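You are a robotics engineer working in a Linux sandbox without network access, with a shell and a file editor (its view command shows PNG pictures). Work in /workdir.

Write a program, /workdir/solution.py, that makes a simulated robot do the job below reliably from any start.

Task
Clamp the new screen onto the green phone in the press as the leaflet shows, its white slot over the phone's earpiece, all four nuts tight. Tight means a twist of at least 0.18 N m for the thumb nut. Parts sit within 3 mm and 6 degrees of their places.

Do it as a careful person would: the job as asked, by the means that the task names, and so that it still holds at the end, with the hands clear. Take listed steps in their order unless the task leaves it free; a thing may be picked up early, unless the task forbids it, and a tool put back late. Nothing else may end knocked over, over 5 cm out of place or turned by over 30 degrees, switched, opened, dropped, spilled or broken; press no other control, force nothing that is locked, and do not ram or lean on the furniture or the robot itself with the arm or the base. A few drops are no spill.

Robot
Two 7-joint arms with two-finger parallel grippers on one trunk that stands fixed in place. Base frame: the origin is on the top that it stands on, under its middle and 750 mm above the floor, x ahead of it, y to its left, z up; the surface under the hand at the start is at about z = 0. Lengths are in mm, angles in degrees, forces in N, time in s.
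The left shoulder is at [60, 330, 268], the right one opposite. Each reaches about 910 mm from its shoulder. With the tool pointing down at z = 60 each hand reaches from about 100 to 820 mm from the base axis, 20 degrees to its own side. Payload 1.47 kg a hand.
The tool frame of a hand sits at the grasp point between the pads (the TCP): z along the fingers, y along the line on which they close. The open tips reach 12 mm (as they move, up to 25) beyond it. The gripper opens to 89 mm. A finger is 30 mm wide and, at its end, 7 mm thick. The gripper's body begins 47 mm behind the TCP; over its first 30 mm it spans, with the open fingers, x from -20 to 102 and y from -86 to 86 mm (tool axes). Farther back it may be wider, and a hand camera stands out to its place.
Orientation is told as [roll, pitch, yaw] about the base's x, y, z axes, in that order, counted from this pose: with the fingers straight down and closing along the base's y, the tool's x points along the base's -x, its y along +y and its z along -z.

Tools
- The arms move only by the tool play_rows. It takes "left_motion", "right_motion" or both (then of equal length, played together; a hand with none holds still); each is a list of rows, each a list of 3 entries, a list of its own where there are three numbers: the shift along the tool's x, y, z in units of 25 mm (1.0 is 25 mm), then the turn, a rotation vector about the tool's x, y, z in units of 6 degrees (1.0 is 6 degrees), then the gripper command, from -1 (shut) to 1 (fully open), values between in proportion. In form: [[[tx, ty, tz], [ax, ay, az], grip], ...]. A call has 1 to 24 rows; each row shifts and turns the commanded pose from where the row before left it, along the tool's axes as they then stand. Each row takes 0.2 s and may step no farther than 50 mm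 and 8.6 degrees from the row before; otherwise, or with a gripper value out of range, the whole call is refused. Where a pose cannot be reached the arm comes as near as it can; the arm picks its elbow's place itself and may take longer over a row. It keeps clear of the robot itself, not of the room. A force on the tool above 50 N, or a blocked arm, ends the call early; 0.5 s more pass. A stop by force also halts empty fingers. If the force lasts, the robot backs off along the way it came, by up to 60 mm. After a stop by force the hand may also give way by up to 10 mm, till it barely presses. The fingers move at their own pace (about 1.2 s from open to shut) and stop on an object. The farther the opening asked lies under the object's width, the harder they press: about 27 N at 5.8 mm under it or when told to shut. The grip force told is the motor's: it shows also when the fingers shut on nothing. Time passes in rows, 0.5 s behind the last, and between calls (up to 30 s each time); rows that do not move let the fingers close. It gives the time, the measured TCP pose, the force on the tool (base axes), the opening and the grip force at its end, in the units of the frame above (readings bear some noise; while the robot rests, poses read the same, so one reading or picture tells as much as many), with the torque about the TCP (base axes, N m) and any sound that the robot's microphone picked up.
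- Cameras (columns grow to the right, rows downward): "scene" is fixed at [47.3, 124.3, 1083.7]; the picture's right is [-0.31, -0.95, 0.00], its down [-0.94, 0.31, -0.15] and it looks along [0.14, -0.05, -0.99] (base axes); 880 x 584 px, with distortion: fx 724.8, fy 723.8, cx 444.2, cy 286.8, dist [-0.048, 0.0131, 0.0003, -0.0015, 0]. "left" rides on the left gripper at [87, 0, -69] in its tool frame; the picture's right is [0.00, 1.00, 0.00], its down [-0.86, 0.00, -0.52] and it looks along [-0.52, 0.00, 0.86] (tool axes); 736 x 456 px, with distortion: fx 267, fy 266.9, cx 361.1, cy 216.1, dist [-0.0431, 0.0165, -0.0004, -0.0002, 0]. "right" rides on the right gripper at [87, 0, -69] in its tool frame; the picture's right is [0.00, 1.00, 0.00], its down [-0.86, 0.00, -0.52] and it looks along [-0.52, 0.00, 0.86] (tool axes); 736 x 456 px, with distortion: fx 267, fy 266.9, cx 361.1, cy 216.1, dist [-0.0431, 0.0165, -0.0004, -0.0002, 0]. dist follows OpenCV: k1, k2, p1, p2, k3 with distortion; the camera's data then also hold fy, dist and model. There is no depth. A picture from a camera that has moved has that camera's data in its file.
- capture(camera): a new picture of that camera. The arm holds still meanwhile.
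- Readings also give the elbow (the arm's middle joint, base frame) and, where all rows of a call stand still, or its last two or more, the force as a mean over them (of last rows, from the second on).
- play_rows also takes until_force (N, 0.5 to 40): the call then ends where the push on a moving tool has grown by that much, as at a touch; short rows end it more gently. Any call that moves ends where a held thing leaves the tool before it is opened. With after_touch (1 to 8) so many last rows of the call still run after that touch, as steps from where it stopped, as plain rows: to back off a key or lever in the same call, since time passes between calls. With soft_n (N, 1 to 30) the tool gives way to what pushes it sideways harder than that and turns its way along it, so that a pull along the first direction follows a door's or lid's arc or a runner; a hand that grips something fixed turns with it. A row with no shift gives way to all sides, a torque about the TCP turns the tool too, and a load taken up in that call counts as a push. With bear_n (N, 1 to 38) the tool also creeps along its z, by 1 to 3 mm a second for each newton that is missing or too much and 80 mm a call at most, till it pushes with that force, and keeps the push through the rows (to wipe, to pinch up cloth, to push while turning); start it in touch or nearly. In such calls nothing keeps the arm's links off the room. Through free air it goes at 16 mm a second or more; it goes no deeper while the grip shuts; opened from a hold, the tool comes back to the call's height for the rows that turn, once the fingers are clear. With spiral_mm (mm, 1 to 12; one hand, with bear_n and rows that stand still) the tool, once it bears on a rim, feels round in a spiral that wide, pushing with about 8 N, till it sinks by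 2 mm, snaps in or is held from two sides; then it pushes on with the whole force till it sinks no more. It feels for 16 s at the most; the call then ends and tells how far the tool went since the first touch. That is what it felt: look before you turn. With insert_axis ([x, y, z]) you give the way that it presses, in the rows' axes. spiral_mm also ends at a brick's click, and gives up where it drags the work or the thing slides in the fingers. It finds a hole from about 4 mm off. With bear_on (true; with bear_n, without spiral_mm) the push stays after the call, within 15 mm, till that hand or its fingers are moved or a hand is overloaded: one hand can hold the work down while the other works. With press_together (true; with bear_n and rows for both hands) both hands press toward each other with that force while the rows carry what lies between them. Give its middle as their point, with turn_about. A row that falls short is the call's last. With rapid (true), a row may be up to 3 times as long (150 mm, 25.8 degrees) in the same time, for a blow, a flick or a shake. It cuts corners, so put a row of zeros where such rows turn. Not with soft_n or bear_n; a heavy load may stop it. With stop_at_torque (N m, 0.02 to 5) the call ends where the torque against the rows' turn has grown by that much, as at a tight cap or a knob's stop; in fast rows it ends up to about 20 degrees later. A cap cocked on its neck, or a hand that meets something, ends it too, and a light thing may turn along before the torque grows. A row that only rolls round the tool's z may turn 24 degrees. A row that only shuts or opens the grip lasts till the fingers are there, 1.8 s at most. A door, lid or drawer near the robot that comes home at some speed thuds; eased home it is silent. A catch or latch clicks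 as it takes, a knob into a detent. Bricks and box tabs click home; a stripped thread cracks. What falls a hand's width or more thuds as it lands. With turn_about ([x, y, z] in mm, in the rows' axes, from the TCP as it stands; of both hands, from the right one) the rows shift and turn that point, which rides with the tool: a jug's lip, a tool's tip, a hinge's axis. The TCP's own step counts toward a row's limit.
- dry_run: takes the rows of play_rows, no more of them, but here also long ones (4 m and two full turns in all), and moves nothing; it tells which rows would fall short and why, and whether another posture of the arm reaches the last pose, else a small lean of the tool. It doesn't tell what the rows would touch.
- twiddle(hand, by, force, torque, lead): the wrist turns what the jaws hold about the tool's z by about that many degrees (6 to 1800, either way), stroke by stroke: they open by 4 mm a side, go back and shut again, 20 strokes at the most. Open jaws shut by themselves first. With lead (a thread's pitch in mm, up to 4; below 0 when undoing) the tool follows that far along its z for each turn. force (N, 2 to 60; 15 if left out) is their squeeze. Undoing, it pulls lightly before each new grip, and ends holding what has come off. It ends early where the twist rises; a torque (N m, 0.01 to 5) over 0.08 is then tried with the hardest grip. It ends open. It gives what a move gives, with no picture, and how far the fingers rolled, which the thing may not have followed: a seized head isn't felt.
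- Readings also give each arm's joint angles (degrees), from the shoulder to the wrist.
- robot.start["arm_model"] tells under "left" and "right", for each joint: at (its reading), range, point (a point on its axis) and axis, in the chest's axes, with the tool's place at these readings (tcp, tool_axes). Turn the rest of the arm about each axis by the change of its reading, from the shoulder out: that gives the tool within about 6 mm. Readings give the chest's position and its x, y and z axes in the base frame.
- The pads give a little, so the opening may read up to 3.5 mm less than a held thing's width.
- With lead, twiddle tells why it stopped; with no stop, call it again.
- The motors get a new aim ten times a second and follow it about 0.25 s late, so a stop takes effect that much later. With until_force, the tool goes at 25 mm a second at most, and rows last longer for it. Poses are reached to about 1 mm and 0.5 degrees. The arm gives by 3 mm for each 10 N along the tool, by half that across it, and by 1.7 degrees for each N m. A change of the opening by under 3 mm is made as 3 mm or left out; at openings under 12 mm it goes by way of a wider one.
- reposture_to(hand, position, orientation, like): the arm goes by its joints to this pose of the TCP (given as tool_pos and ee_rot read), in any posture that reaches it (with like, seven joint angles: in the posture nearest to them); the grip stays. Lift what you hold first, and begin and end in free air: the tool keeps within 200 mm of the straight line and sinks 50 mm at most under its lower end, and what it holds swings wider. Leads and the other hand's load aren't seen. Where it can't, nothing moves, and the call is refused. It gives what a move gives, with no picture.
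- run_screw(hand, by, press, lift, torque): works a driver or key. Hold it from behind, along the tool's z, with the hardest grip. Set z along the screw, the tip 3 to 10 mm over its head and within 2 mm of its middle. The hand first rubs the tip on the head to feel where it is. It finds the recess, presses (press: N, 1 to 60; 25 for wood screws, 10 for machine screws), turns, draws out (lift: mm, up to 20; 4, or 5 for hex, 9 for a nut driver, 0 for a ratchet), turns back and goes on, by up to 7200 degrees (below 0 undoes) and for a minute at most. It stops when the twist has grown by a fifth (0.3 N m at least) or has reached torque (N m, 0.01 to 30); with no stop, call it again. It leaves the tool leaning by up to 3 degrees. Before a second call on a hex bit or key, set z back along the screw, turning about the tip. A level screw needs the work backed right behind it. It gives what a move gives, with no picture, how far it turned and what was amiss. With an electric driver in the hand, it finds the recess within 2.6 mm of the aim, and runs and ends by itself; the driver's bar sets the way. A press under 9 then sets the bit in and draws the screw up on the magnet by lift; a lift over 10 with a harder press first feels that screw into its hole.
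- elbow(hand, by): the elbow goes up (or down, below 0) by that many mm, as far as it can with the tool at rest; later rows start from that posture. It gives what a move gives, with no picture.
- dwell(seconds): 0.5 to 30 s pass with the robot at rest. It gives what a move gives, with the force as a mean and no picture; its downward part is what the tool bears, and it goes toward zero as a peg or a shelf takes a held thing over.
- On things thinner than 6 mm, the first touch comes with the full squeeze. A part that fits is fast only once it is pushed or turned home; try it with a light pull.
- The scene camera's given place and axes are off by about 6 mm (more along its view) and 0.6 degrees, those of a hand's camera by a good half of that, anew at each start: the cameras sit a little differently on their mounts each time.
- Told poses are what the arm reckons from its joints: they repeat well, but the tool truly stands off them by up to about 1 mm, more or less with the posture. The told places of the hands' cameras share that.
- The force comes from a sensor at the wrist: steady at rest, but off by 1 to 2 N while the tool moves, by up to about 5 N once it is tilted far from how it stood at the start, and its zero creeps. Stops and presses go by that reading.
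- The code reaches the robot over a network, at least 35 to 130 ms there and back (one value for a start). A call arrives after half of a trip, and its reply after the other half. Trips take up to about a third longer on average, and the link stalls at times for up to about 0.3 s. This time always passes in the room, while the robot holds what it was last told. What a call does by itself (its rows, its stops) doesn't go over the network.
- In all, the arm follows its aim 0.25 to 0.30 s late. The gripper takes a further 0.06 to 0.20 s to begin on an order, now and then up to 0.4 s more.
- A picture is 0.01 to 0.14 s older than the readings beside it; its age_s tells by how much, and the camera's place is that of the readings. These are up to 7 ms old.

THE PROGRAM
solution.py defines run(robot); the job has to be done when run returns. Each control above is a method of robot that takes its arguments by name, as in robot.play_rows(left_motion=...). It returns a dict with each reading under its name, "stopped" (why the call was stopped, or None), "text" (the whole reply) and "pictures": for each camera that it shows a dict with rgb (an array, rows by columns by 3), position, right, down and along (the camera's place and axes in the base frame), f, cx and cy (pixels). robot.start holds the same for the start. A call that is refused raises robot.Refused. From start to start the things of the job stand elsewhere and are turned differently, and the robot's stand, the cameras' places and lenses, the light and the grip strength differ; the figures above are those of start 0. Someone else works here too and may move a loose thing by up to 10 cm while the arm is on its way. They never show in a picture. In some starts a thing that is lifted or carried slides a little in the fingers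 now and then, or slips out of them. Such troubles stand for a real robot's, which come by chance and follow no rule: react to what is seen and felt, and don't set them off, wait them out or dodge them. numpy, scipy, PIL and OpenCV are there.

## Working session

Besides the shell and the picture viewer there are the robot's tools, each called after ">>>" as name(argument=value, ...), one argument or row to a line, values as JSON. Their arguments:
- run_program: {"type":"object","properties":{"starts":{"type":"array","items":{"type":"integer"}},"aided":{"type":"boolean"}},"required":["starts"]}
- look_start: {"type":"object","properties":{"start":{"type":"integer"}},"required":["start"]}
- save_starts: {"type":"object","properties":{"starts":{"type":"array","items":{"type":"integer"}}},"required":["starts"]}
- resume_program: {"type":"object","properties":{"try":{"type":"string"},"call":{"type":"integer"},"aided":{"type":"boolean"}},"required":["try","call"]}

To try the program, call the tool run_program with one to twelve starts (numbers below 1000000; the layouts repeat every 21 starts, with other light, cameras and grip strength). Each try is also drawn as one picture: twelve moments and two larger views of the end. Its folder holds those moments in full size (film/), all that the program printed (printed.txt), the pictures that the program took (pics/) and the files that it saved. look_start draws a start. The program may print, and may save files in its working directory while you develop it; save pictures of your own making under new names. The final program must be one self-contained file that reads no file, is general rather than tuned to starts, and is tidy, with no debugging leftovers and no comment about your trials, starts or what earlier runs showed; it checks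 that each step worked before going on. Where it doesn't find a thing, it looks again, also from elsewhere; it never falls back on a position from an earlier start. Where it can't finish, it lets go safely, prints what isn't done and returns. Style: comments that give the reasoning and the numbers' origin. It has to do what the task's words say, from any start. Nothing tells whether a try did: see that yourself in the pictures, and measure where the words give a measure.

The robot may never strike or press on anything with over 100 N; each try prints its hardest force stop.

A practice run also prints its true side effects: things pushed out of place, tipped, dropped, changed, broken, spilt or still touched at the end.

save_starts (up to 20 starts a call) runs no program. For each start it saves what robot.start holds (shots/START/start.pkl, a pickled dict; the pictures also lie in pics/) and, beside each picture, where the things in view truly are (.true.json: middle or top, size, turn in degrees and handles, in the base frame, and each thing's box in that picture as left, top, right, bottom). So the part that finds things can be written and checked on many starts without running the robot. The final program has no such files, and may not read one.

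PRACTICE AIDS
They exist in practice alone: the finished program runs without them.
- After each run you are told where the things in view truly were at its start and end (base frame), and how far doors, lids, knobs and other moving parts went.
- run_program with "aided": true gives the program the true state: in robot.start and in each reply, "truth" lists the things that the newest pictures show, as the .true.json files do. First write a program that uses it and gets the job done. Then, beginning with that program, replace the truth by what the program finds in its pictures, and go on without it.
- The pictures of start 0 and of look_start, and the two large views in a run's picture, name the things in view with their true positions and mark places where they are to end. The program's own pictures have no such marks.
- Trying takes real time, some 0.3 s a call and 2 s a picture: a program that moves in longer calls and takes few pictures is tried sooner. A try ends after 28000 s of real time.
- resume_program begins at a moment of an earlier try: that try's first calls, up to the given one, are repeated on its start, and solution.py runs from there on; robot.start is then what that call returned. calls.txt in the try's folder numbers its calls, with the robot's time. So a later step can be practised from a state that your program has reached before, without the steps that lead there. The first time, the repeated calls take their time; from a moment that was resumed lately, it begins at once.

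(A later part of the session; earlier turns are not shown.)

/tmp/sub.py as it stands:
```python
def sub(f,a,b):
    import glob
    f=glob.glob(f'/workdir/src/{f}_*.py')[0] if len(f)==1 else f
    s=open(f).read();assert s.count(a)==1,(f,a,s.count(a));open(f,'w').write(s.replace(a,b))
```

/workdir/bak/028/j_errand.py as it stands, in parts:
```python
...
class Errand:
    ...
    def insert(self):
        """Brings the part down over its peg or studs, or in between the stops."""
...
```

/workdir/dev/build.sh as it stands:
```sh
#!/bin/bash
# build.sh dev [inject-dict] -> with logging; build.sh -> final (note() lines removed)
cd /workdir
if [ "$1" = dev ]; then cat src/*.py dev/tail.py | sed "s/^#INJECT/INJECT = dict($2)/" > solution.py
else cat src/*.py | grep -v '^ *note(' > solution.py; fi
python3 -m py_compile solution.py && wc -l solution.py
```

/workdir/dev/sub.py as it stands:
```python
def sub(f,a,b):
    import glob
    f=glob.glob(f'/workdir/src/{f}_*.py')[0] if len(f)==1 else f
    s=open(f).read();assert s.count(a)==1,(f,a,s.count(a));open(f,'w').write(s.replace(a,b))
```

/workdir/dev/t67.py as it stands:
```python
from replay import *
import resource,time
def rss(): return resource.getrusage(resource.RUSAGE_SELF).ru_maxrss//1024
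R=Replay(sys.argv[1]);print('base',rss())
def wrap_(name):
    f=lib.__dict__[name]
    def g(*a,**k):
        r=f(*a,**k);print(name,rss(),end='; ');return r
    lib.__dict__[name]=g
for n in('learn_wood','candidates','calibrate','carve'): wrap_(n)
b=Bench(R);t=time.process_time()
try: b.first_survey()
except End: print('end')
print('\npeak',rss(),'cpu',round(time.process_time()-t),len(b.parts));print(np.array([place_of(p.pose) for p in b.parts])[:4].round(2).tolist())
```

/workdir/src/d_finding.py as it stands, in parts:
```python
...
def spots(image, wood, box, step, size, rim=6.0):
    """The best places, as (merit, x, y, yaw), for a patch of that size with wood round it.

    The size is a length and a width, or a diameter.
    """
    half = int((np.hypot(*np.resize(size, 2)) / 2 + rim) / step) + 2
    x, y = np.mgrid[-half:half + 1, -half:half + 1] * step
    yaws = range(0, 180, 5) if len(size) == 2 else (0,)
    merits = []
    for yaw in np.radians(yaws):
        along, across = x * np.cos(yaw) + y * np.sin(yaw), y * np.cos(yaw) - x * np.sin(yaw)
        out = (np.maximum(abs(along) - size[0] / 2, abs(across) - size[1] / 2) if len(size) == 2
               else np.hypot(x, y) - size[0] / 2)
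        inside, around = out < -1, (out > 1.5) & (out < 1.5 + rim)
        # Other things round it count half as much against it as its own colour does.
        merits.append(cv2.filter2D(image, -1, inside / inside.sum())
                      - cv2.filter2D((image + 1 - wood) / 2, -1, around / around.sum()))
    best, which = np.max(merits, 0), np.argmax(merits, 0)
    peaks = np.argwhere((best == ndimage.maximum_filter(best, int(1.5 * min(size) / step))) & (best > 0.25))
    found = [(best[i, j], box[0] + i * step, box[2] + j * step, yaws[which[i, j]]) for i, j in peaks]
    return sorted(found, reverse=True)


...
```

```bash
cd /workdir/dev; export OMP_NUM_THREADS=1; time python3 t67.py 056_start325; free -m; ps aux --sort=-rss | head -5
```

```text
base 105
learn_wood 179; learn_wood 185; candidates 351; calibrate 351; candidates 356; calibrate 356; carve 356; calibrate 356; 
peak 356 cpu 22 19
[[345.89, 318.39, 0.0], [448.88, 516.57, 0.0], [496.16, 42.12, 0.0], [388.92, -39.66, 0.0]]
               total        used        free      shared  buff/cache   available
Mem:            3984         368        3459          13         398        3616
Swap:              0           0           0
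USER       PID %CPU %MEM    VSZ   RSS TTY      STAT START   TIME COMMAND
root         1  0.3  0.3  67276 15108 ?        S<Ll Dec27   5:41 /process_api --firecracker-init --addr 0.0.0.0:2024 --max-ws-buffer-size 32768 --block-local-connections --log-vsock-port 5002 --control-vsock-port 5001 --listen-vsock-port 2024 --tcp-readiness-only --auth-required
agent    30156  0.0  0.1   7112  4208 ?        R    22:43   0:00 ps aux --sort=-rss
agent      445  0.0  0.0   6088  3520 ?        Ss   Dec27   0:01 bash /dev/fd/3
real	0m22.366s
user	0m21.426s
sys	0m1.043s
```

```bash
cd /workdir; export OMP_NUM_THREADS=1; cat > dev/e64.py <<'EOF'
import sys
sys.path.insert(0,'dev')
from sub import sub
sub('d', """    yaws = range(0, 180, 5) if len(size) == 2 else (0,)
    merits = []
    for yaw in np.radians(yaws):
        along, across = x * np.cos(yaw) + y * np.sin(yaw), y * np.cos(yaw) - x * np.sin(yaw)
""", """    best, yaws = np.full_like(image, -1), np.zeros(image.shape, int)
    for yaw in range(0, 180, 5) if len(size) == 2 else (0,):
        cos, sin = np.cos(np.radians(yaw)), np.sin(np.radians(yaw))
        along, across = x * cos + y * sin, y * cos - x * sin
""")
sub('d', """        merits.append(cv2.filter2D(image, -1, inside / inside.sum())
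                      - cv2.filter2D((image + 1 - wood) / 2, -1, around / around.sum()))
    best, which = np.max(merits, 0), np.argmax(merits, 0)
""", """        merit = (cv2.filter2D(image, -1, inside / inside.sum())
                 - cv2.filter2D((image + 1 - wood) / 2, -1, around / around.sum()))
        yaws[merit > best], best = yaw, np.maximum(merit, best)
""")
sub('d', "box[2] + j * step, yaws[which[i, j]]) for i, j in peaks]", "box[2] + j * step, yaws[i, j]) for i, j in peaks]")
EOF
python3 dev/e64.py; grep -n "def spots" -A 24 src/d_finding.py; head -20 dev/lib.py; cd dev; python3 t69.py 056_start325
```

```text
46:def spots(image, wood, box, step, size, rim=6.0):
47-    """The best places, as (merit, x, y, yaw), for a patch of that size with wood round it.
48-
49-    The size is a length and a width, or a diameter.
50-    """
51-    half = int((np.hypot(*np.resize(size, 2)) / 2 + rim) / step) + 2
52-    x, y = np.mgrid[-half:half + 1, -half:half + 1] * step
53-    best, yaws = np.full_like(image, -1), np.zeros(image.shape, int)
54-    for yaw in range(0, 180, 5) if len(size) == 2 else (0,):
55-        cos, sin = np.cos(np.radians(yaw)), np.sin(np.radians(yaw))
56-        along, across = x * cos + y * sin, y * cos - x * sin
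57-        out = (np.maximum(abs(along) - size[0] / 2, abs(across) - size[1] / 2) if len(size) == 2
58-               else np.hypot(x, y) - size[0] / 2)
59-        inside, around = out < -1, (out > 1.5) & (out < 1.5 + rim)
60-        # Other things round it count half as much against it as its own colour does.
61-        merit = (cv2.filter2D(image, -1, inside / inside.sum())
62-                 - cv2.filter2D((image + 1 - wood) / 2, -1, around / around.sum()))
63-        yaws[merit > best], best = yaw, np.maximum(merit, best)
64-    peaks = np.argwhere((best == ndimage.maximum_filter(best, int(1.5 * min(size) / step))) & (best > 0.25))
65-    found = [(best[i, j], box[0] + i * step, box[2] + j * step, yaws[i, j]) for i, j in peaks]
66-    return sorted(found, reverse=True)
67-
68-
69-class Silhouette:
70-    """Tells for many poses of a part how well its outline covers its colour in one view."""
import glob,pickle,sys,os
sys.path.insert(0,'/workdir/dev')
from sheet import sheet
def source(): return ''.join(open(f).read() for f in sorted(glob.glob('/workdir/src/*.py')))
import numpy as np
np.set_printoptions(suppress=True,linewidth=200,precision=2)
def note(*a): pass
def truth(*a): pass
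exec(source(),globals())
NAMES={'press base':'press','corner stop':'stop','silicone pad':'pad','screenless phone':'phone','new screen':'screen','press plate':'plate','clamp bar':'bar','thick washer':'washer','thumb nut':'nut'}
def true_pose(t):
    k=NAMES[t['name']];c=t['centre'];T=upright(c[0],c[1],t['yaw'],t['foot_top_z'][0])
    if k=='stop':T=T@shift(8,8)
    if k=='bar':T=T@turn(z=90)
    return k,T
def load(run):
    L=pickle.load(open(f'/workdir/runs/{run}/log.pkl','rb'));m={'left':Mount(),'right':Mount()};V=[];tr={}
    for l in L:
        for t in l[2].get('truth',[]):
            if t['name'] in NAMES: tr[(t['name'],tuple(t['centre']))]=true_pose(t)
base 105
learn_wood 166 179; learn_wood 172 186; top_view 253 285; spots 254 285; spots 254 285; spots 254 285; spots 254 285; candidates 254 285; calibrate 255 285; top_view 255 296; spots 255 296; spots 255 296; spots 255 296; spots 255 296; spots 255 296; spots 255 296; candidates 255 296; calibrate 267 296; carve 266 296; calibrate 263 296; 
peak 296 263 cpu 20 19
[[345.89, 318.39, 0.0], [448.88, 516.57, 0.0], [496.16, 42.12, 0.0], [388.92, -39.66, 0.0]]
```

```bash
cd /workdir; cat src/g_plans.py src/i_planner.py
```

```text
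# --------------------------------------------------------------------------------------
# Plans: which hand takes a part, by which grasp, and along which way it is carried.
# --------------------------------------------------------------------------------------

WIDTH = {'stop': 32, 'pad': 62, 'phone': 64, 'screen': 61, 'plate': 62, 'bar': 24, 'washer': 20, 'nut': 28}
# The parts that are stacked between the stops, and all the long flat ones.
STACK = ('pad', 'phone', 'screen', 'plate')
FLAT = (*STACK, 'bar')
# How high the fingertips are over a part's underside. The screen and the washers are so thin that
# the tips reach past them, beside the stand and the rail.
TIPS = {'stop': 4.0, 'pad': 1.5, 'phone': 1.5, 'screen': -2.7, 'plate': 2.0, 'bar': 2.5, 'washer': -1.5, 'nut': 4.0}
# The fingers close on the middle of a part's sides, or of a nut's rim.
GRIP_HEIGHT = {**{kind: height / 2 for kind, height in HEIGHT.items()}, 'nut': 11.0}
# A carried part stays this high: over every loose thing (19 mm), and over the studs at the press.
CARRY, OVER_STUDS = 28.0, STUD_TOP + 9
# The height at which a part that comes down first meets the press: a peg, the stops or the studs.
ENTRY = {'stop': PEG_TOP, **dict.fromkeys(STACK, BASE_TOP + HEIGHT['stop']), **dict.fromkeys(('bar', 'washer', 'nut'), STUD_TOP)}
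# The studs are M8, and a nut that is set on one stands this far over its seat.
PITCH, THREAD = 1.25, 8.5


class Part:
    def __init__(self, kind, pose):
        self.kind, self.pose = kind, pose
        # `fast` is for a screen that was rubbed into its rim, a nut that proved tight, and a stop that was checked at last.
        self.seat, self.snug, self.fast = None, False, False
        # How often it was laid down and pushed, and whether it has proved to lie so that it can't be grasped.
        self.relays, self.pushes, self.stubborn = 0, 0, False

    @property
    def thing(self):
        return SHAPES[self.kind], self.pose


# `tool` and `width` tell how a part is held, `onset` and `span` how the fingers close on it: the same, unless it swings as they do.
Grasp = collections.namedtuple('Grasp', 'tool width onset span cost plain bearing')
Pick = collections.namedtuple('Pick', 'cost key grasp opening posture')
Plan = collections.namedtuple('Plan', 'cost key arm part grasp opening posture goal seat')


def drop_gap(kind):
    """Tips that reach past a thin part stop short of what it is laid on, and it falls the rest."""
    return {'screen': 5.0, 'washer': 2.0}.get(kind, 0.0)


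def tipped(pose):
    """Whether a part lies on its side or its head; from under 40 degrees a nut falls back on its foot."""
    return pose[2, 2] < np.cos(np.radians(40))


def on_support(kind, pose):
    return kind in LEVELS and abs(pose[2, 3] - LEVELS[kind][0]) < 0.01 and lean_of(pose) < 0.1


def propped(kind, pose):
    """Whether a part has fallen on something, or leans on it."""
    return not on_support(kind, pose) and (lean_of(pose) > 2 or lowest_point(kind, pose) > 1)


def lowest_tip(tips, width):
    """The height of the fingers' lowest corner, `tips` being the pose of the point between their ends."""
    return apply(tips, at_height(oblong(30, width + 15), 0))[:, 2].min()


def pinches(kind, pose, rail_yaw, past):
    """Where the fingers can close on a part, as (x, y, yaw, width, cost, the leans allowed) in its own frame."""
    # A leaning pad holds a thin part by one corner only.
    most = 60 if HEIGHT[kind] > 10 else 30 if HEIGHT[kind] > 5 else 0
    leans = range(-most, most + 1, 15)
    if kind == 'stop':
        # In line with an arm, from its end to the socket's outer face; across the corners; and across an
        # arm's end, where the fingers have to keep off the other arm: set back, or leaning in from outside.
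        return [(-3.5, -8, 90, 32, 0, leans), (-8, -3.5, 0, 32, 0, leans),
                (-4, -4, 45, 33.9, 1, leans), (-11.5, -11.5, 135, 35.4, 1.5, leans),
                (-3.5, -27, 0, 9, 2.5, (0,)), (-27, -3.5, 90, 9, 2.5, (0,)),
                (-3.5, -19, 0, 9, 1, (45, 60)), (-19, -3.5, 90, 9, 1, (-45, -60))]
    if kind == 'screen' and not past:
        # The pads end 1.5 mm short of the tips. On a flat top only a corner of them gets down to the
        # screen's edge, as the tips are rounded there; and a corner holds it only at its middle.
        return [(0, 0, 90, WIDTH[kind], -1, (30, -30)), (0, 0, 90, WIDTH[kind], 1, (15, -15, 45, -45)),
                *((x, 0, 90, WIDTH[kind], 5 * (lean_of(pose) < 3), (0,)) for x in (0, 25, -25))]
    if kind not in ('washer', 'nut'):
        return [(x, 0, 90, WIDTH[kind], abs(x) / 12, leans) for x in (0, 10, -10, 25, -25, 42, -42, 56, -56)]
    level = np.degrees(np.arctan2(pose[2, 1], pose[2, 0])) + 90
    if lean_of(pose) > 40:
        yaws = [level]
    elif on_support(kind, pose):
        yaws = [rail_yaw - yaw_of(pose) + 90]
    else:
        yaws = np.arange(0, 180, 30) + level * (lean_of(pose) > 4)
    return [(0, 0, yaw, WIDTH[kind], 0, leans) for yaw in yaws]


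def finger_places(kind, width, lean, room):
    """Where the tips can be, as (aside, depth, cost), from a point on the part that is `room` over the floor."""
    if not lean:
        # Taken by its upper half or with the fingers set aside, a part needs less room, but may slide less before it falls.
        deep = GRIP_HEIGHT[kind] - TIPS[kind]
        return ([(0, deep, 0)] + [(0, GRIP_HEIGHT[kind] - HEIGHT[kind] / 2, 1.5)] * int(HEIGHT[kind] > 6)
                + [(aside, deep, 2) for aside in (10, -10) if kind in ('stop', 'nut', 'washer') and width > 10])
    # Leaning about the closing axis keeps the pads flat on the part, but lowers one corner of the tips. That
    # corner goes under the point, so that the point is well within the pads; or, to save room, it stays behind.
    sine, cosine = np.sin(np.radians(abs(lean))), np.cos(np.radians(lean))
    depth = min(5, room / (sine + cosine))
    return ([(np.sign(lean) * max(15 - (room - depth * cosine) / sine, 0), depth, abs(lean) / 12)] * (width > 10)
            + [(0, 0, abs(lean) / 12 + 1)] * (kind == 'stop'))


def grasps(kind, pose, rail_yaw, past):
    """The tool's poses in the part's frame, with the tips reaching past a thin part or not. Only plain ones, square to a
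    level part, are sure enough for the press; the others are for getting a part out of a tight place or back on its feet."""
    floor = max(lowest_point(kind, pose), 0) + (TIPS[kind] if past else np.clip(TIPS[kind], 0.7, 1.5))
    bearing = TIPS[kind] < 0 and not past and lean_of(pose) < 3
    found = []
    for (x, y, yaw, width, cost, leans), way in itertools.product(pinches(kind, pose, rail_yaw, past), (1, -1)):
        closing = way * (pose @ turn(z=yaw))[:3, 0]
        down = -pose[:3, 2] * np.sign(pose[2, 2]) if lean_of(pose) < 40 else unit(closing * closing[2] - (0, 0, 1))
        pinch = frame(apply(pose, (x, y, GRIP_HEIGHT[kind])), np.c_[np.cross(closing, down), closing, down])
        for lean in way * np.array(leans) if abs(closing[2]) < 0.65 and (len(leans) > 2 or not tipped(pose)) else ():
            for aside, depth, extra in finger_places(kind, width, lean, pinch[2, 3] - floor):
                tips = pinch @ turn(y=lean) @ shift(aside, 0, depth)
                tips = raised(tips, max(floor - lowest_tip(tips, width), 0))
                # Raised clear of the table, the pads must still cover a third of the part's sides.
                if (inverse(tips) @ pinch)[2, 3] < HEIGHT[kind] / 6:
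                    square = lean == aside == 0 or kind == 'screen'
                    plain = square and abs(x) < 28 and yaw % 90 * (kind == 'stop') == 0 and pose[2, 2] > 0.998
                    tool = inverse(pose) @ tips @ shift(z=-tip_reach(width))
                    found.append(Grasp(tool, width, tool, width, cost + extra, plain, bearing))
    return found


def face_grasps(kind, pose):
    """A flat part that has fallen on its edge, or against the studs, stands too steeply for the fingers to get at its
    lower edge. They take it by its faces, up to 14 mm down from its upper edge. The hand may stand up to 36 degrees
    steeper than the part, which then swings in line with the fingers."""
    found, half, width, depth = [], SHAPES[kind].corners[0].max(0), HEIGHT[kind], min(14, 0.4 * WIDTH[kind])
    for out in np.array([(1, 0, 0), (-1, 0, 0), (0, 1, 0), (0, -1, 0)]) if kind not in ('nut', 'stop') else ():
        along = np.cross((0, 0, 1), out)
        for share, cant in itertools.product((0, 0.25, -0.25, 0.5, -0.5), (0, 18, 36)) if pose[2, :3] @ out > 0.35 else ():
            middle = frame((out + share * along + (0, 0, 0.5)) * half - depth / 2 * out, np.c_[-along, (0, 0, 1), -out])
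            span = width / np.cos(np.radians(cant)) + depth * np.tan(np.radians(cant))
            for roll in (0, 180):
                tool = turn(z=roll) @ shift(z=depth / 2 - tip_reach(width))
                onset = middle @ turn(x=cant * np.sign(pose[2, 2])) @ tool
                if (pose @ onset)[2, 2] < -0.45:
                    found.append(Grasp(middle @ tool, width, onset, span, 2 + 3 * abs(share) + cant / 12, False, False))
    return found


def pick_options(arm, part, room, rail_yaw, plain):
    """The grasps that the arm can make, the easiest first."""
    # A thin part that has fallen on something may have room under its edges, as on its stand.
    depths = {on_support(part.kind, part.pose), TIPS[part.kind] < 0 and lowest_point(part.kind, part.pose) > 3}
    offered = [grasp for past in depths for grasp in grasps(part.kind, part.pose, rail_yaw, past)] + face_grasps(part.kind, part.pose)
    open_grasps = {k: grasp for k, grasp in enumerate(offered) if grasp.plain or not plain}
    fitting = []
    # The fingers come in with 6 mm of play on each side, or with less where neighbours are close.
    for (play, cost), span in itertools.product(((6, 0), (3, 1.5), (2, 4)), {grasp.span for grasp in open_grasps.values()}):
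        keys = [k for k, grasp in open_grasps.items() if grasp.span == span]
        tools = np.reshape([part.pose @ open_grasps[k].onset for k in keys], (-1, 4, 4))
        for k in itertools.compress(keys, room.fits(tools, span, play, tight=play < 3)):
            grasp = open_grasps.pop(k)
            fitting.append((grasp.cost + cost, k, grasp, span + 2 * play))
    if not fitting:
        return []
    postures, strains = arm.approaches(np.array([part.pose @ grasp.onset for _, _, grasp, _ in fitting]))
    spot = tuple((place_of(part.pose) // 20).tolist())
    return sorted((Pick(cost + strain, (arm.side, spot, k, plain), grasp, opening, posture)
                   for (cost, k, grasp, opening), posture, strain in zip(fitting, postures, strains) if strain < np.inf),
                  key=lambda pick: pick.cost)


def pair_up(arm, part, picks, goals_for, room, seated):
    """Plans that join each pick with those of its goals, each a (seat, part's pose, cost), that the same hand can reach."""
    pairs = [(pick, goal) for pick in picks for goal in goals_for(pick.grasp)]
    tools = np.array([raised(pose, drop_gap(part.kind) * seated) @ pick.grasp.tool for pick, (_, pose, _) in pairs])
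    widths, free = np.array([pick.grasp.width for pick, _ in pairs]), np.zeros(len(pairs), bool)
    for width in set(widths):
        free[widths == width] = room.fits(tools[widths == width], width, 5, tight=seated)
    fitting = np.flatnonzero(free)
    if not len(fitting):
        return []
    # Many pairs end in the same pose of the tool.
    _, first, same = np.unique(tools[fitting].reshape(-1, 16).round(2), axis=0, return_index=True, return_inverse=True)
    postures, strains = arm.approaches(tools[fitting][first])
    return [Plan(pick.cost + cost + strains[k] + norm(place_of(pose) - place_of(part.pose)) / 500
                 + abs(postures[k, 6] - pick.posture[6]) / 300 + 0.5 * arm.parked,
                 pick.key, arm, part, pick.grasp, pick.opening, pick.posture, pose, seat)
            for (pick, (seat, pose, cost)), k in zip((pairs[i] for i in fitting), same.ravel()) if strains[k] < np.inf]


def find_way(plan, room):
    """The tool's poses from a plan's grasp to straight over its goal; or None.

    The way is as low as the room allows, and over bare wood where it can be, so that a part that falls does no harm.
    """
    arm, width, start, end = plan.arm, plan.grasp.width, plan.part.pose @ plan.grasp.onset, plan.goal @ plan.grasp.tool
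    load, shares = apply(inverse(plan.grasp.tool), underside(plan.part.kind)), np.linspace(0, 1, 49)
    last_height = CARRY if plan.seat is None else ENTRY[plan.part.kind] + 9
    # A hand that has ducked under something first backs out.
    backing = np.array([backed(start, by) for by in np.linspace(0, HOVER, 11)])
    backing = backing[:1 + np.argmax(room.clearance(backing, width, load, closely=True) > -20)]
    start = backing[-1]
    yaw = yaw_of(end @ inverse(start))
    rest = untwist(inverse(turn(z=yaw) @ start) @ end) * (0, 0, 0, 1, 1, 1)
    line = place_of(end) - place_of(start)
    aside = unit(np.cross((0, 0, 1), line))
    ways = []
    # The hand turns the short or the long way round, at any stage of a straight or a bowed way.
    for total, (early, late), bow in itertools.product((yaw, yaw - np.copysign(360, yaw)),
                                                       ((0, 1), (0.4, 1), (0, 0.6), (0.35, 0.65)),
                                                       (0, 35, -35, 70, -70, 110, -110, 170, -170, 260, -260)):
        turned = ramp(shares, early, late)
        poses = np.tile(np.eye(4), (len(shares), 1, 1))
        poses[:, :3, :3] = (Rotation.from_rotvec(np.outer(turned, (0, 0, total)), degrees=True).as_matrix() @ start[:3, :3]
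                            @ Rotation.from_rotvec(np.outer(turned, rest[3:]), degrees=True).as_matrix())
        poses[:, :3, 3] = place_of(start) + np.outer(shares, line) + np.outer(4 * bow * shares * (1 - shares), aside)
        lowest = (poses[:, 2, :3] @ load.T).min(1) + poses[:, 2, 3]
        run = np.r_[0, norm(np.diff(poses[:, :2, 3], axis=0)).cumsum()]
        # Where the part starts from, it may be closer to things than it is allowed to come on its way.
        need = 8 - room.clearance(poses, width, load)
        need[run < 12] = 8 - room.clearance(poses[run < 12], width, load, closely=True)
        heights = poses[:, 2, 3] + np.maximum(need, CARRY - lowest)
        heights[-1] = max(heights[-1], poses[-1, 2, 3] + last_height - lowest[-1])
        heights = (ndimage.maximum_filter1d(heights, 3) - abs(run[:, None] - run)).max(1)
        lowest, poses[:, 2, 3] = lowest + heights - poses[:, 2, 3], heights
        if lowest.max() < 190:
            over_things = (heights_at(room.wide, placed(load, poses)) > 0).mean(1)[1:] @ np.diff(run)
            ways.append((run[-1] / 300 + over_things / 25 + abs(total) / 180 + (late - early < 1) / 10
                         + lowest.mean() / 15 + lowest.max() / 60, poses))
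    if not ways:
        return None
    costs, ways = map(np.array, zip(*sorted(ways, key=lambda way: way[0])))
    # Follow each way with the joints, from the grasp to the part's goal.
    joints, worst = np.tile(plan.posture, (len(ways), 1)), np.zeros(len(ways))
    for poses in [*np.swapaxes(ways, 0, 1)[::2], np.tile(end, (len(ways), 1, 1))]:
        joints, reached = arm.links.solve(poses, joints, 4)
        worst = np.maximum(worst, np.where(reached, arm.links.strain(joints, arm.strangers), np.inf))
    best = (costs + worst).argmin()
    if worst[best] == np.inf:
        return None
    kept = [*backing[1:], ways[best, 0]]
    for pose, following in zip(ways[best, 1:], ways[best, 2:]):
        distance, angle = apart(kept[-1], following)
        if distance > 28 or angle > 7.5:
            kept.append(pose)
    return kept + [ways[best, -1]]


def layings(part, grasp, as_it_is):
    """The attitudes, each with a cost, in which to let go of a part on the table.

    The hand turns a tipped part about the closing axis, by a quarter turn at most: from its head to its
    side, or from its side to its foot. It needn't go quite all the way, as the part falls the rest. One that
    is held by its faces is set on its far edge, and sinks on its back as the fingers draw out.
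    """
    up, own_z = part.pose[2, :3], np.array((0, 0, 1))
    side = np.cross(own_z, grasp.tool[:3, 1])
    if norm(side) < 0.1:
        ups = [(own_z - np.tan(np.radians(short)) * grasp.tool[:3, 2], short / 12 - 2.5) for short in (30, 40, 50)]
    elif not tipped(part.pose):
        ups = [(own_z, 0)]
    elif as_it_is:
        ups = [(up, 0)]
    elif up[2] < -0.7:
        ups = [(way * side - np.tan(np.radians(short)) * own_z, short / 12) for way in (1, -1) for short in (0, 14)]
    else:
        ups = [(own_z + np.tan(np.radians(short)) * np.sign(up @ side) * side, short / 12) for short in (0, 14, 28)]
    for up, cost in ups:
        pose = lying(part.kind, up)
        # Where a fingertip touches first, the part drops the rest.
        drop = max(0.7 - lowest_tip(pose @ grasp.tool @ shift(z=tip_reach(grasp.width)), grasp.width), 0)
        if drop < 5 and lean_of(pose @ grasp.tool) < 63 and (pose @ grasp.tool)[2, 2] < 0:
            yield raised(pose, drop), cost + drop / 4 * tipped(part.pose)


def slides(kind, pose, room):
    """The shifts that take a part to bare wood: first those that end with room for the fingers, go
    downhill and cross least. None runs it further into anything."""
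    points, level = underside(kind) * (1, 1, 0), upright(*place_of(pose)[:2], yaw_of(pose))
    roomy = np.r_[points, points * (1, 1 + 20 / WIDTH[kind], 0)]
    found = []
    for way in unit(disc(1)):
        poses = np.array([shift(*by * way) @ level for by in range(0, 190, 5)])
        under = heights_at(room.near, placed(points, poses)).mean(1)
        taller = (heights_at(room.wide, placed(points, poses)) > apply(pose, points)[:, 2].max() + 2).mean(1)
        for cramped, (heights, outline) in enumerate(((room.wide, roomy), (room.near, roomy), (room.bare, points))):
            # The part lags behind the fingers, and what it leans on may come along: it goes 20 mm farther than it must.
            clear = np.convolve(room.headroom(heights, outline, poses) >= 0, np.ones(5))[:len(poses)] == 5
            steps = clear.argmax()
            if steps and under[:steps].max() < under[0] + 1 and taller[:steps].max() < taller[0] + 0.04:
                found.append((60 * cramped + under[:steps].sum() + steps - 40 * way @ pose[:2, 2], 5 * steps * way))
    return [shift(*by) for _, by in sorted(found, key=lambda entry: entry[0])]


def free_spots(kind, heights, start, end, shoulders):
    """Places on bare wood with room for a part and the fingers, those with the least detour first.

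    They keep 280 mm from the shoulders: nearer to its own foot, an arm has to contort itself.
    """
    free = ((ndimage.distance_transform_edt(heights <= 0) * CELL > WIDTH[kind] / 2 + 22)
            & (ndimage.distance_transform_edt(heights <= STUD_TOP) * CELL > 100))
    spots = CELLS[free][:, :2]
    spots = spots[np.all([norm(spots - shoulder[:2]) > 280 for shoulder in shoulders], 0)]
    spots = spots[np.argsort(norm(spots - start[:2, 3]) + norm(spots - end[:2, 3]))]
    while len(spots):
        yield spots[0]
        spots = spots[norm(spots - spots[0]) > 45]


class Planner:
    """Chooses the next part's trip: right to its seat, or by way of the table where no hand can make that."""

    def __init__(self, bench):
        self.bench, self.failures = bench, collections.Counter()

    def handicap(self, key):
        """A plan that has failed comes last, and that arm's others at the same spot are suspect too."""
        return 10 * self.failures[key] + 1.5 * sum(count for other, count in self.failures.items() if other[:2] == key[:2])

    def direct_plans(self, part, pose=None):
        """The plans that take a part, from where it is or from `pose`, right to a seat."""
        bench, trial = self.bench, part if pose is None else Part(part.kind, pose)
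        room, goals = bench.room(part), [(seat, pose, 0) for seat, pose in bench.goals(part.kind)]
        return [plan for arm in bench.arms for plan in pair_up(
            arm, trial, pick_options(arm, trial, room, bench.rail_yaw, plain=True), lambda grasp: goals, room, True)]

    def way_for(self, plan):
        return find_way(plan, self.bench.room(plan.part))

    def first_workable(self, plans, limit=np.inf, also=lambda plan: True):
        plans = sorted((plan._replace(cost=plan.cost + self.handicap(plan.key)) for plan in plans), key=lambda plan: plan.cost)
        return next((plan for plan in plans[:16] if plan.cost < limit and also(plan) and self.way_for(plan)), None)

    def table_plans(self, part, picks, away_from=(), as_it_is=True):
        """For one free spot after the other, the plans that lay the part down there."""
        bench = self.bench
        heights = stamp(bench.heights(part), away_from)
        room, shoulders = Room(heights), [arm.links.shoulder for arm in bench.arms]
        for x, y in itertools.islice(free_spots(part.kind, heights, part.pose, bench.press.pose, shoulders), 16):
            def goals_for(grasp, x=x, y=y):
                goals = [(None, upright(x, y, yaw) @ pose, cost) for pose, cost in layings(part, grasp, as_it_is) for yaw in ROUND]
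                poses = np.reshape([pose for _, pose, _ in goals], (-1, 4, 4))
                return itertools.compress(goals, room.headroom(room.wide, underside(part.kind), poses)
                                          >= room.headroom(0 * heights, underside(part.kind), poses) - 1)
            yield [plan for arm in picks for plan in pair_up(arm, part, picks[arm], goals_for, room, False)]

    def any_picks(self, part, room, limit=np.inf, as_it_is=True):
        """For each arm its few best grasps, plain or not, by which the part can be laid down."""
        picks = {}
        for arm in self.bench.arms:
            offers = ((pick.cost + self.handicap(pick.key) + min((cost for _, cost in layings(part, pick.grasp, as_it_is)), default=np.inf), pick)
                      for pick in pick_options(arm, part, room, self.bench.rail_yaw, plain=False))
            picks[arm] = [pick for cost, pick in sorted(offers, key=lambda offer: offer[0]) if cost < limit][:8]
        return picks

    def relay_plan(self, part, limit, away_from=(), as_it_is=True):
        """A plan that lays a part down where a hand can take it on to its seat at less than that cost."""
        @functools.lru_cache(maxsize=None)
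        def leads_on(x, y, yaw):
            return any(onward.cost < limit for onward in self.direct_plans(part, upright(x, y, yaw)))

        def useful(plan):
            return limit == np.inf or tipped(part.pose) or leads_on(*plan.goal[:2, 3].round(), round(yaw_of(plan.goal)))
        picks = self.any_picks(part, self.bench.room(part), limit + 1, as_it_is)
        found = (self.first_workable(plans, limit + 2, useful) for plans in self.table_plans(part, picks, away_from, as_it_is))
        return next(filter(None, found), None) if any(picks.values()) else None

    def clearing_plan(self, part):
        """A plan that moves a neighbour without which a part could be grasped."""
        for other in self.bench.parts:
            # The screen and the washers are thin, and better left on their stand and their rail.
            if (other is not part and other.seat is None and other.kind not in ('press', 'screen', 'washer')
                    and apart(other.pose, part.pose)[0] < 160):
                if any(self.any_picks(part, self.bench.room(part, other), 7).values()):
                    plan = self.relay_plan(other, np.inf, [(Shape().solid(prism(disc(220), 0, 1)), part.pose)])
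                    if plan:
                        return plan
        return None

    def easiest(self, parts):
        """The easiest way to get on with one of these parts. Costs under 4 are those of relaxed postures with room to spare."""
        direct = [plan for part in parts for plan in self.direct_plans(part)]
        for limit in (4, 7, 12):
            yield self.first_workable(direct, limit)
            for part in parts:
                # A tipped part is turned over; only where there is no room for that is it first moved as it lies.
                if tipped(part.pose):
                    yield self.relay_plan(part, limit + 3, as_it_is=False)
                if part.relays < (1 if tipped(part.pose) else 2) and (limit > 4 or not tipped(part.pose)) or limit == 12:
                    yield self.relay_plan(part, limit - 0.5)
            for part in parts if limit == 7 and not direct else ():
                yield self.clearing_plan(part)
        yield self.first_workable(direct)
        for part in parts:
            yield self.relay_plan(part, np.inf, as_it_is=False)

    def choose(self, kind):
        """The next trip for that kind, or None. A part that has fallen on something comes first: it may be in the way."""
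        parts = self.bench.loose(kind)
        astray = [part for part in parts if lowest_point(kind, part.pose) > 3 and not on_support(kind, part.pose)]
        return next(filter(None, itertools.chain(self.easiest(astray), self.easiest(parts))), None)
```

```bash
cd /workdir; cat src/j_errand.py; cat dev/tail.py; cat dev/sum.sh
```

```text
# --------------------------------------------------------------------------------------
# One part's trip.
# --------------------------------------------------------------------------------------

class Errand:
    """Fetches a part by a plan and sets it down. `held` is the part's pose in the tool frame."""

    def __init__(self, planner, plan):
        self.planner, self.bench, self.plan = planner, planner.bench, plan
        self.arm, self.part, self.kind, self.width = plan.arm, plan.part, plan.part.kind, plan.grasp.width
        self.held, self.way = inverse(plan.grasp.tool), None

    @property
    def in_hand(self):
        """The pads give, so a part reads up to 3.5 mm narrow; empty fingers go on to 8 mm under it."""
        return self.width - 4.5 < self.arm.opening < self.plan.grasp.span + 2.5 and self.arm.asked < self.width

    @property
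    def goal(self):
        """The plan's goal, as the press was last seen."""
        if self.plan.seat is None:
            return self.plan.goal
        return min((pose for seat, pose in self.bench.goals(self.kind) if seat == self.plan.seat),
                   key=lambda pose: apart(pose, self.plan.goal)[1])

    def tool_for(self, pose, lift=0.0):
        return raised(pose, lift) @ inverse(self.held)

    def height_left(self):
        return (self.arm.pose @ self.held)[2, 3] - self.goal[2, 3]

    def run(self):
        try:
            self.fetch()
            self.carry()
            self.set_down()
        except OutOfReach:
            raise
        except Setback:
            self.abandon()
            self.bench.lose(self.part)
            raise

    def fetch(self):
        bench, arm, part, onset = self.bench, self.arm, self.part, self.plan.grasp.onset
        bench.use(arm)
        arm.set_opening(self.plan.opening)
        arm.travel(backed(part.pose @ onset, HOVER), self.plan.posture, bench.room())
        bench.follow(part, arm.look(), whole=True)
        self.way = self.planner.way_for(self.plan)
        if self.way is None or not arm.can_follow([part.pose @ onset, *self.way, self.tool_for(self.goal)]):
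            raise OutOfReach(f'the {arm.side} arm could not carry the {self.kind} that way')
        arm.move(backed(part.pose @ onset, 24))
        bench.follow(part, arm.look())
        arm.move(part.pose @ onset, step=4, until_force=6)
        if self.plan.grasp.bearing:
            self.pinch_up()
        else:
            arm.set_opening(self.width - 8)
        note('grip', arm.opening - self.width, arm.reading('wrist_force'))
        if not self.in_hand:
            raise Setback(f'the fingers did not get hold of the {self.kind}')
        if self.plan.seat is not None:
            # Closing has pushed the part to the middle, so its place in the hand is measured now.
            view = arm.look()
            part.pose = frame(view.tool[:3, 1] * -(inverse(view.tool) @ part.pose @ self.plan.grasp.tool)[1, 3]) @ part.pose
            bench.follow(part, view)
            self.held = inverse(view.tool) @ part.pose

    def pinch_up(self):
        """The tool's height is known to a millimetre, which is too little for a thin part on a flat top.
        So the tips bear on the top while they close."""
        arm = self.arm
        arm.set_opening(self.width + 4)
        arm.press([arm.aim] * 8, 6)
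        arm.asked = self.width - 8
        arm.press([arm.aim] * 5, 6)

    def check_grip(self):
        if not self.in_hand:
            raise Setback(f'the {self.kind} slipped out of the fingers')

    def look(self):
        """Measures the part in the fingers, and the press under it."""
        self.check_grip()
        view = self.arm.look()
        pose, agree = fit_edges(self.kind, view.tool @ self.held, [view], (), (2, 2, 1, 4, 4, 2), (9, *CLOSE))
        slide = untwist(inverse(view.tool @ self.held) @ pose)
        note('held', slide, agree)
        # One view tells a part's place to about a mm, its height to two, and its tilt to two degrees.
        if agree < 0.25 or norm(slide[:2]) > 2.5 or abs(slide[2]) > 3 or norm(slide[3:5]) > 4:
            self.held = inverse(view.tool) @ pose
            raise Setback(f'the {self.kind} has slid in the fingers')
        if norm(slide[:2]) > 1.3:
            self.held = self.held @ shift(*slide[:2])
        self.part.pose = view.tool @ self.held
        self.bench.follow_press(view)

    def carry(self):
        self.arm.move(*self.way)
        self.check_grip()
        if self.plan.seat is not None:
            self.look()

    def lower(self, height, force, step):
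        """Goes down to that height over the goal, or till something touches; tells how much height is left.

        A stop takes a quarter of a second to act, and adds 4 N for each mm of the rows' length.
        """
        self.arm.attempt(self.tool_for(self.goal, height), step=step, until_force=force)
        note('down', untwist(inverse(self.goal) @ self.arm.pose @ self.held)[:3], self.arm.reading('wrist_force'), bool(self.arm.readings['stopped']))
        self.check_grip()
        return self.height_left()

    def feel_round(self, force, width):
        self.arm.press([self.arm.aim] * 2, force, spiral_mm=width)
        note('spiral', untwist(inverse(self.goal) @ self.arm.pose @ self.held)[:3], self.arm.readings['stopped'])

    def line_up(self):
        """Holds the part just over where it will meet the press; tells how high that is over its seat."""
        entry = ENTRY[self.kind] - SEATS[self.kind][0][2]
        self.arm.move(self.tool_for(self.goal, entry + 5), step=15)
        self.look()
        self.arm.move(self.tool_for(self.goal, entry + 1.5))
        return entry

    def drop_in(self):
        """The stops' chamfers lead a flat part in; once past them, it may drop the rest."""
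        entry, gap = self.line_up(), drop_gap(self.kind)
        return any(self.lower(gap or -1.5, force, 3) < gap + 2.5 for force in (5, 10, 15)) or self.height_left() < entry - 4

    def slip_on(self):
        """The pegs and studs end in a narrow tip of 2 mm, and a part often lands on the step under it. Pushed
        hard there, it would tilt in the fingers and jam; so it comes down gently and feels round for the way."""
        entry, gap = self.line_up(), drop_gap(self.kind)
        past, home = entry - 6, gap + 4
        for force, width in ((3, 2), (4, 3), (6, 4), (0, 0)):
            if self.height_left() < past + 1 or self.lower(past, 2, 0.7) < past + 1:
                self.lower(gap or -1.5, 5, 1.5)
            if self.height_left() < home:
                return True
            if force:
                self.feel_round(force + 2 * (self.kind != 'washer'), width)
        return False

    def screw_on(self):
        """Sets a nut on its stud and runs it down by five turns, which is not quite home: one nut alone would tip its bar up."""
        for again in range(3):
            self.line_up()
            if self.lower(THREAD - 4, 2, 0.7) > THREAD + 0.7 or again:
                self.feel_round(3, 2)
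            place = place_of(inverse(self.goal) @ self.arm.pose @ self.held)
            if norm(place[:2]) < 2.5 and place[2] > THREAD - 5 and catch_thread(self.arm, self.held) and self.in_hand:
                self.part.pose = raised(self.goal, THREAD - 1 - turn_nut(self.arm, 1800, SNUG, 20)[0] * PITCH / 360)
                return True
        return False

    def set_down(self):
        bench, arm, part, seat = self.bench, self.arm, self.part, self.plan.seat
        righted = seat is None and (tipped(part.pose) or lean_of(self.goal) > 1)
        if seat is None:
            self.lower(-1.5, 4, 3)
            part.pose, part.relays = raised(self.goal, -lowest_point(self.kind, self.goal)), part.relays + 1
        elif not {'nut': self.screw_on, 'stop': self.slip_on, 'bar': self.slip_on, 'washer': self.slip_on}.get(self.kind, self.drop_in)():
            raise Setback(f'the {self.kind} does not go into its place')
        elif self.kind != 'nut':
            part.pose = self.goal
        self.withdraw()
        if righted:
            return bench.lose(part)
        view = arm.look()
        if seat is not None:
            bench.follow_press(view)
            pose, agree = fit_edges(self.kind, part.pose, [view], bench.others(part), (1.5, 1.5, 1.5, 2, 2, 2), CLOSE)
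            note('placed', untwist(inverse(part.pose) @ pose), agree)
            if agree < 0.45 or bench.seat_of(self.kind, pose) != seat:
                raise Setback(f'the {self.kind} does not sit in its place')
        if seat is None or self.kind == 'phone':
            bench.follow(part, view, whole=True)
        part.seat = seat

    def withdraw(self):
        """Lets go and draws back; near the other arm, the robot may stop the hand short."""
        self.arm.set_opening(max(self.arm.asked, self.arm.opening + 10 if self.in_hand else self.width + 10))
        self.arm.attempt(backed(self.arm.aim, HOVER))

    def abandon(self):
        """Lays a part that is still held on the table, lets go and gets the hand clear."""
        planner, arm, part = self.planner, self.arm, self.part
        arm.aim = arm.pose
        if self.in_hand:
            height = OVER_STUDS if apart(arm.aim, self.bench.press.pose)[0] < 200 else CARRY
            free = arm.attempt(raised(arm.aim, max(height - (arm.aim @ self.held)[2, 3], 0)), step=3, until_force=12)
            part.pose = arm.aim @ self.held
            grasp = self.plan.grasp._replace(tool=inverse(self.held), onset=inverse(self.held))
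            picks = {arm: [Pick(0, (), grasp, self.width, arm.joints)]}
            plan = next(filter(None, map(planner.first_workable, planner.table_plans(part, picks))), None) if free else None
            note('LAY DOWN', plan and place_of(plan.goal))
            if plan:
                arm.attempt(*planner.way_for(plan))
            if self.in_hand:
                arm.attempt(raised(arm.aim, -5 - lowest_point(self.kind, arm.aim @ self.held)), step=3, until_force=4)
        if arm.asked < self.width:
            part.pose = arm.pose @ self.held
        self.withdraw()


# ---- development only: logging ----
import pickle as _pickle, time as _time, traceback as _tb
_LOG = []
def _fmt(v):
    if isinstance(v, (np.ndarray, list, tuple)):
        return '[' + ' '.join(_fmt(x) for x in v) + ']'
    if isinstance(v, (float, np.floating)):
        return ('%.2f' if abs(v) < 1 else '%.1f' if abs(v) < 20 else '%.0f') % v
    return str(v)[:110]
_NOTES = []
def note(*a):
    _NOTES.append('%d ' % (len(_LOG) + _BASE) + ' '.join(_fmt(v) for v in a))
def truth(arm, name, near=None):
    ts = [t for t in arm.readings.get('truth', []) if (' ' + name) in t['name'] or name == t['name']]
    if near is not None: ts = sorted(ts, key=lambda t: norm(np.array(t['centre']) - near))[:1]
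    return [(t['centre'], t.get('tilt'), t['foot_top_z'][0]) for t in ts]
def trace():
    _NOTES.append(_tb.format_exc()); return ''

def _strip(r):
    r = dict(r)
    if r.get('pictures'):
        r['pictures'] = {c: {k: v for k, v in p.items() if k != 'rgb'} for c, p in r['pictures'].items()}
    return r
class _Rec:
    def __init__(s, robot):
        s._r, s.start, s.Refused = robot, robot.start, robot.Refused
    def __getattr__(s, name):
        def f(**k):
            try:
                r = getattr(s._r, name)(**k)
            except s.Refused as e:
                _LOG.append((name, k, str(e))); note('REFUSED', name, e); raise
            _LOG.append((name, k, _strip(r)))
            if r.get('sound') or 'sound' in r['text']: note('SOUND', r.get('sound'))
            if r.get('stopped') and 'changed by as much' not in r['stopped']: note('STOP', name, r['stopped'][15:] if r['stopped'].startswith('stopped in row') else r['stopped'])
            return r
        return f
_SNAPS = {}
def snap(b):
    n = sum(not isinstance(l[2], str) for l in _LOG) + _BASE
    _SNAPS[n] = _pickle.dumps(dict(
        readings=_strip(b.arms[0].readings), fixed=__import__('zlib').compress(b.fixed.astype(np.float16).tobytes()), rail_yaw=b.rail_yaw, foreign=__import__('zlib').compress(b.foreign.astype(np.float16).tobytes()),
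        parts=[dict(vars(p)) for p in b.parts], lost=[dict(vars(p)) for p in b.lost], supports={k: (v[0].corners, v[1]) for k, v in b.supports.items()},
        arms=[dict(mount=dict(vars(a.mount)), skew=a.skew, asked=a.asked, aim=a.aim, parked=a.parked) for a in b.arms]))
    return n
def unsnap(robot, data):
    d = _pickle.loads(data)
    robot.start = {**d['readings'], **{k: v for k, v in robot.start.items() if k != 'pictures'}}
    b = Bench(robot)
    b.fixed = np.frombuffer(__import__('zlib').decompress(d['fixed']), np.float16).astype(np.float32).reshape(-1,b.fixed.shape[1]);b.fixed=np.pad(b.fixed,((0,len(CELLS)-len(b.fixed)),(0,0)),constant_values=1000);b.foreign=np.frombuffer(__import__('zlib').decompress(d['foreign']),np.float16).astype(np.float32).reshape(b.fixed.shape) if 'foreign' in d else np.where(b.fixed>=1,np.minimum(b.fixed,TALL),0)*(b.own_body==0)
    b.rail_yaw = d['rail_yaw']
    for v in d['parts']:
        b.parts.append(Part(v['kind'], v['pose'])); vars(b.parts[-1]).update(v)
    for v in d.get('lost', ()):
        b.lost.append(Part(v['kind'], v['pose'])); vars(b.lost[-1]).update(v)
    b.press = b.loose('press')[0]
    for k, (cs, pose) in d['supports'].items():
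        b.supports[k] = (functools.reduce(Shape.solid, cs, Shape()), pose)
    for a, v in zip(b.arms, d['arms']):
        vars(a.mount).update(v.pop('mount')); vars(a).update(v)
    return b
_BASE, _DATA = 0, None
def assemble(bench):
    global Bench
    keep, Bench = Bench, lambda robot: bench
    _run(None)
#RESUME
_run = run
def run(robot):
    t = _time.process_time()
    try:
        _run(_Rec(robot)) if _DATA is None else resumed(unsnap(_Rec(robot), __import__('base64').b64decode(_DATA)))
    except Exception:
        _NOTES.append(_tb.format_exc()); print('CRASH', _tb.format_exc()[-150:])
    finally:
        if type(robot).__name__ != 'Replay':
            _pickle.dump((_strip(robot.start), _LOG), open('rec.pkl', 'wb'))
            _pickle.dump(_SNAPS, open('snaps.pkl', 'wb'))
            open('notes.txt', 'w').write('\n'.join(_NOTES) + '\ncpu %.0f\n' % (_time.process_time() - t))

# ---- fault injection: INJECT = {kind: chance that a part's first carry drops it}
INJECT = {}
#INJECT
if INJECT:
    _carry, _rng, _dropped = Errand.carry, [None], collections.Counter()
    def _faulty(self):
        if _rng[0] is None: _rng[0] = np.random.default_rng(int(abs(self.part.pose[0, 3] * 1e6 + self.arm.readings['time_s'] * 1e3)) % 2**31)
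        if (self.plan.seat is not None or 'late' not in INJECT) and _rng[0].random() < INJECT.get(self.kind, 0) and _dropped[id(self.part)] < INJECT.get('most', 1):
            _dropped[id(self.part)] += 1
            arm = self.arm; rows = arm.rows(self.way, 30.0, 8.0); k = int(_rng[0].integers(max(1, len(rows) + 1 - INJECT.get('late', 99)), len(rows) + 1))
            rows = rows[:k + 3] + [[[0, 0, 0], [0, 0, 0], 0]] * 2
            for j, row in enumerate(rows): row[2] = 2 * (self.width + 3 if j >= k - 1 else arm.asked) / OPEN - 1
            arm.play(rows); arm.aim = arm.pose; arm.play(arm.rows([arm.aim], 1, 1))
            note('DROP', self.kind, k, len(rows), place_of(arm.pose), truth(arm, self.kind, place_of(arm.pose)))
            self.check_grip()
        _carry(self)
    Errand.carry = _faulty
    if 'upto' in INJECT:
        _undone = Job.undone
        Job.undone = lambda self: (u for u in _undone(self) if list(SEATS).index(u[0]) <= INJECT['upto'])
    if 'doubt' in INJECT:
        _check = check_stops
        def check_stops(bench):
            _check(bench)
            if not _dropped['doubt']:
                _dropped['doubt'] = 1
                push_down(bench, bench.seated('stop')[len(_LOG) % 4])
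#!/bin/bash
# sum.sh RUN [n] : setbacks and last lines of each try of that run
for d in /workdir/runs/$1_start${3:-*}; do echo "== $(basename $d) $(tail -1 $d/calls.txt | cut -d' ' -f1-3) $(tail -1 $d/notes.txt) refused $(grep -c REFUSED $d/notes.txt) $(grep -o 'DONE\|GAVE UP' $d/notes.txt)"
awk '/ PLAN /{p=$3" "substr($4,1,1)} /SETBACK|LAY DOWN|SOUND|Error|REFOUND|50 N|blocked/{print "  ["p"] "$0}' $d/notes.txt | sed 's/SETBACK //; s/hand did not get where it should//; s/stopped in row//; s/; the commanded.*//; s/(left hand)//; s/(right hand)//' | cut -c1-125 | head -${2:-14}; done
```

```bash
cd /workdir; export OMP_NUM_THREADS=1; cat > dev/e65.py <<'EOF'
import sys
sys.path.insert(0,'dev')
from sub import sub
sub('a', """set in by feel, and checked in a picture. A part that was moved or has slipped is searched for, and
turned back on its feet if need be.
""", """set in by feel, and checked in a picture. A part that was moved or has slipped is searched for, and is
slid clear or turned back on its feet if need be. All four nuts are turned snug before any is turned
tight by the wrist's torque, and at the end the stops are looked over once more.
""")
EOF
python3 dev/e65.py; dev/build.sh; cat > dev/unused.py <<'EOF'
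import ast,collections,builtins
src=open('/workdir/solution.py').read();t=ast.parse(src)
used=collections.Counter()
for n in ast.walk(t):
    if isinstance(n,ast.Name) and isinstance(n.ctx,ast.Load): used[n.id]+=1
    if isinstance(n,ast.Attribute) and isinstance(n.ctx,ast.Load): used[n.attr]+=1
defs=set()
for n in ast.walk(t):
    if isinstance(n,(ast.FunctionDef,ast.ClassDef)): defs.add(n.name)
    if isinstance(n,ast.Attribute) and isinstance(n.ctx,ast.Store): defs.add(n.attr)
    if isinstance(n,(ast.Import,ast.ImportFrom)):
        for a in n.names: defs.add(a.asname or a.name)
for n in t.body:
    if isinstance(n,ast.Assign):
        for m in ast.walk(n):
            if isinstance(m,ast.Name) and isinstance(m.ctx,ast.Store): defs.add(m.id)
print('unused',[d for d in defs if not used[d] and not d.startswith('__')])
# unused locals / args
for f in ast.walk(t):
    if isinstance(f,ast.FunctionDef):
        st={m.id for m in ast.walk(f) if isinstance(m,ast.Name) and isinstance(m.ctx,ast.Store)}|{a.arg for a in f.args.args}
        ld={m.id for m in ast.walk(f) if isinstance(m,ast.Name) and isinstance(m.ctx,ast.Load)}
        u=[x for x in st-ld if x not in('_','self')]
        if u: print(f.name,u)
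# undefined names
allst={m.id for m in ast.walk(t) if isinstance(m,ast.Name) and isinstance(m.ctx,ast.Store)}|defs|{a.arg for f in ast.walk(t) if isinstance(f,(ast.FunctionDef,ast.Lambda)) for a in f.args.args+([f.args.vararg] if f.args.vararg else [])+([f.args.kwarg] if f.args.kwarg else [])+f.args.kwonlyargs}|{h.name for h in ast.walk(t) if isinstance(h,ast.ExceptHandler)}
print('undefined',{m.id for m in ast.walk(t) if isinstance(m,ast.Name) and m.id not in allst and not hasattr(builtins,m.id)})
L=src.split('\n');print('long',collections.Counter((len(l)//10*10) for l in L if len(l)>120))
EOF
python3 dev/unused.py; grep -n -i "trial\|start \|earlier run\|tried\|debug\|truth\|open(" solution.py | head -30
```

```text
2589 solution.py
unused ['wrap']
find_press ['grade']
undefined set()
long Counter({120: 47, 130: 9, 140: 4})
227:            start = planes[:, :3] @ eye + planes[:, 3] + 0.3
230:            enter = np.where(rate < 0, -start / rate, 0).max(1)
231:            leave = np.where(rate > 0, -start / rate, 1).min(1)
1388:        for start in (at_least(self.aim, height) for height in (110, 170, 240, TALL + 75)):
1613:    start = backing[-1]
2016:        bench, trial = self.bench, part if pose is None else Part(part.kind, pose)
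2019:            arm, trial, pick_options(arm, trial, room, bench.rail_yaw, plain=True), lambda grasp: goals, room, True)]
```

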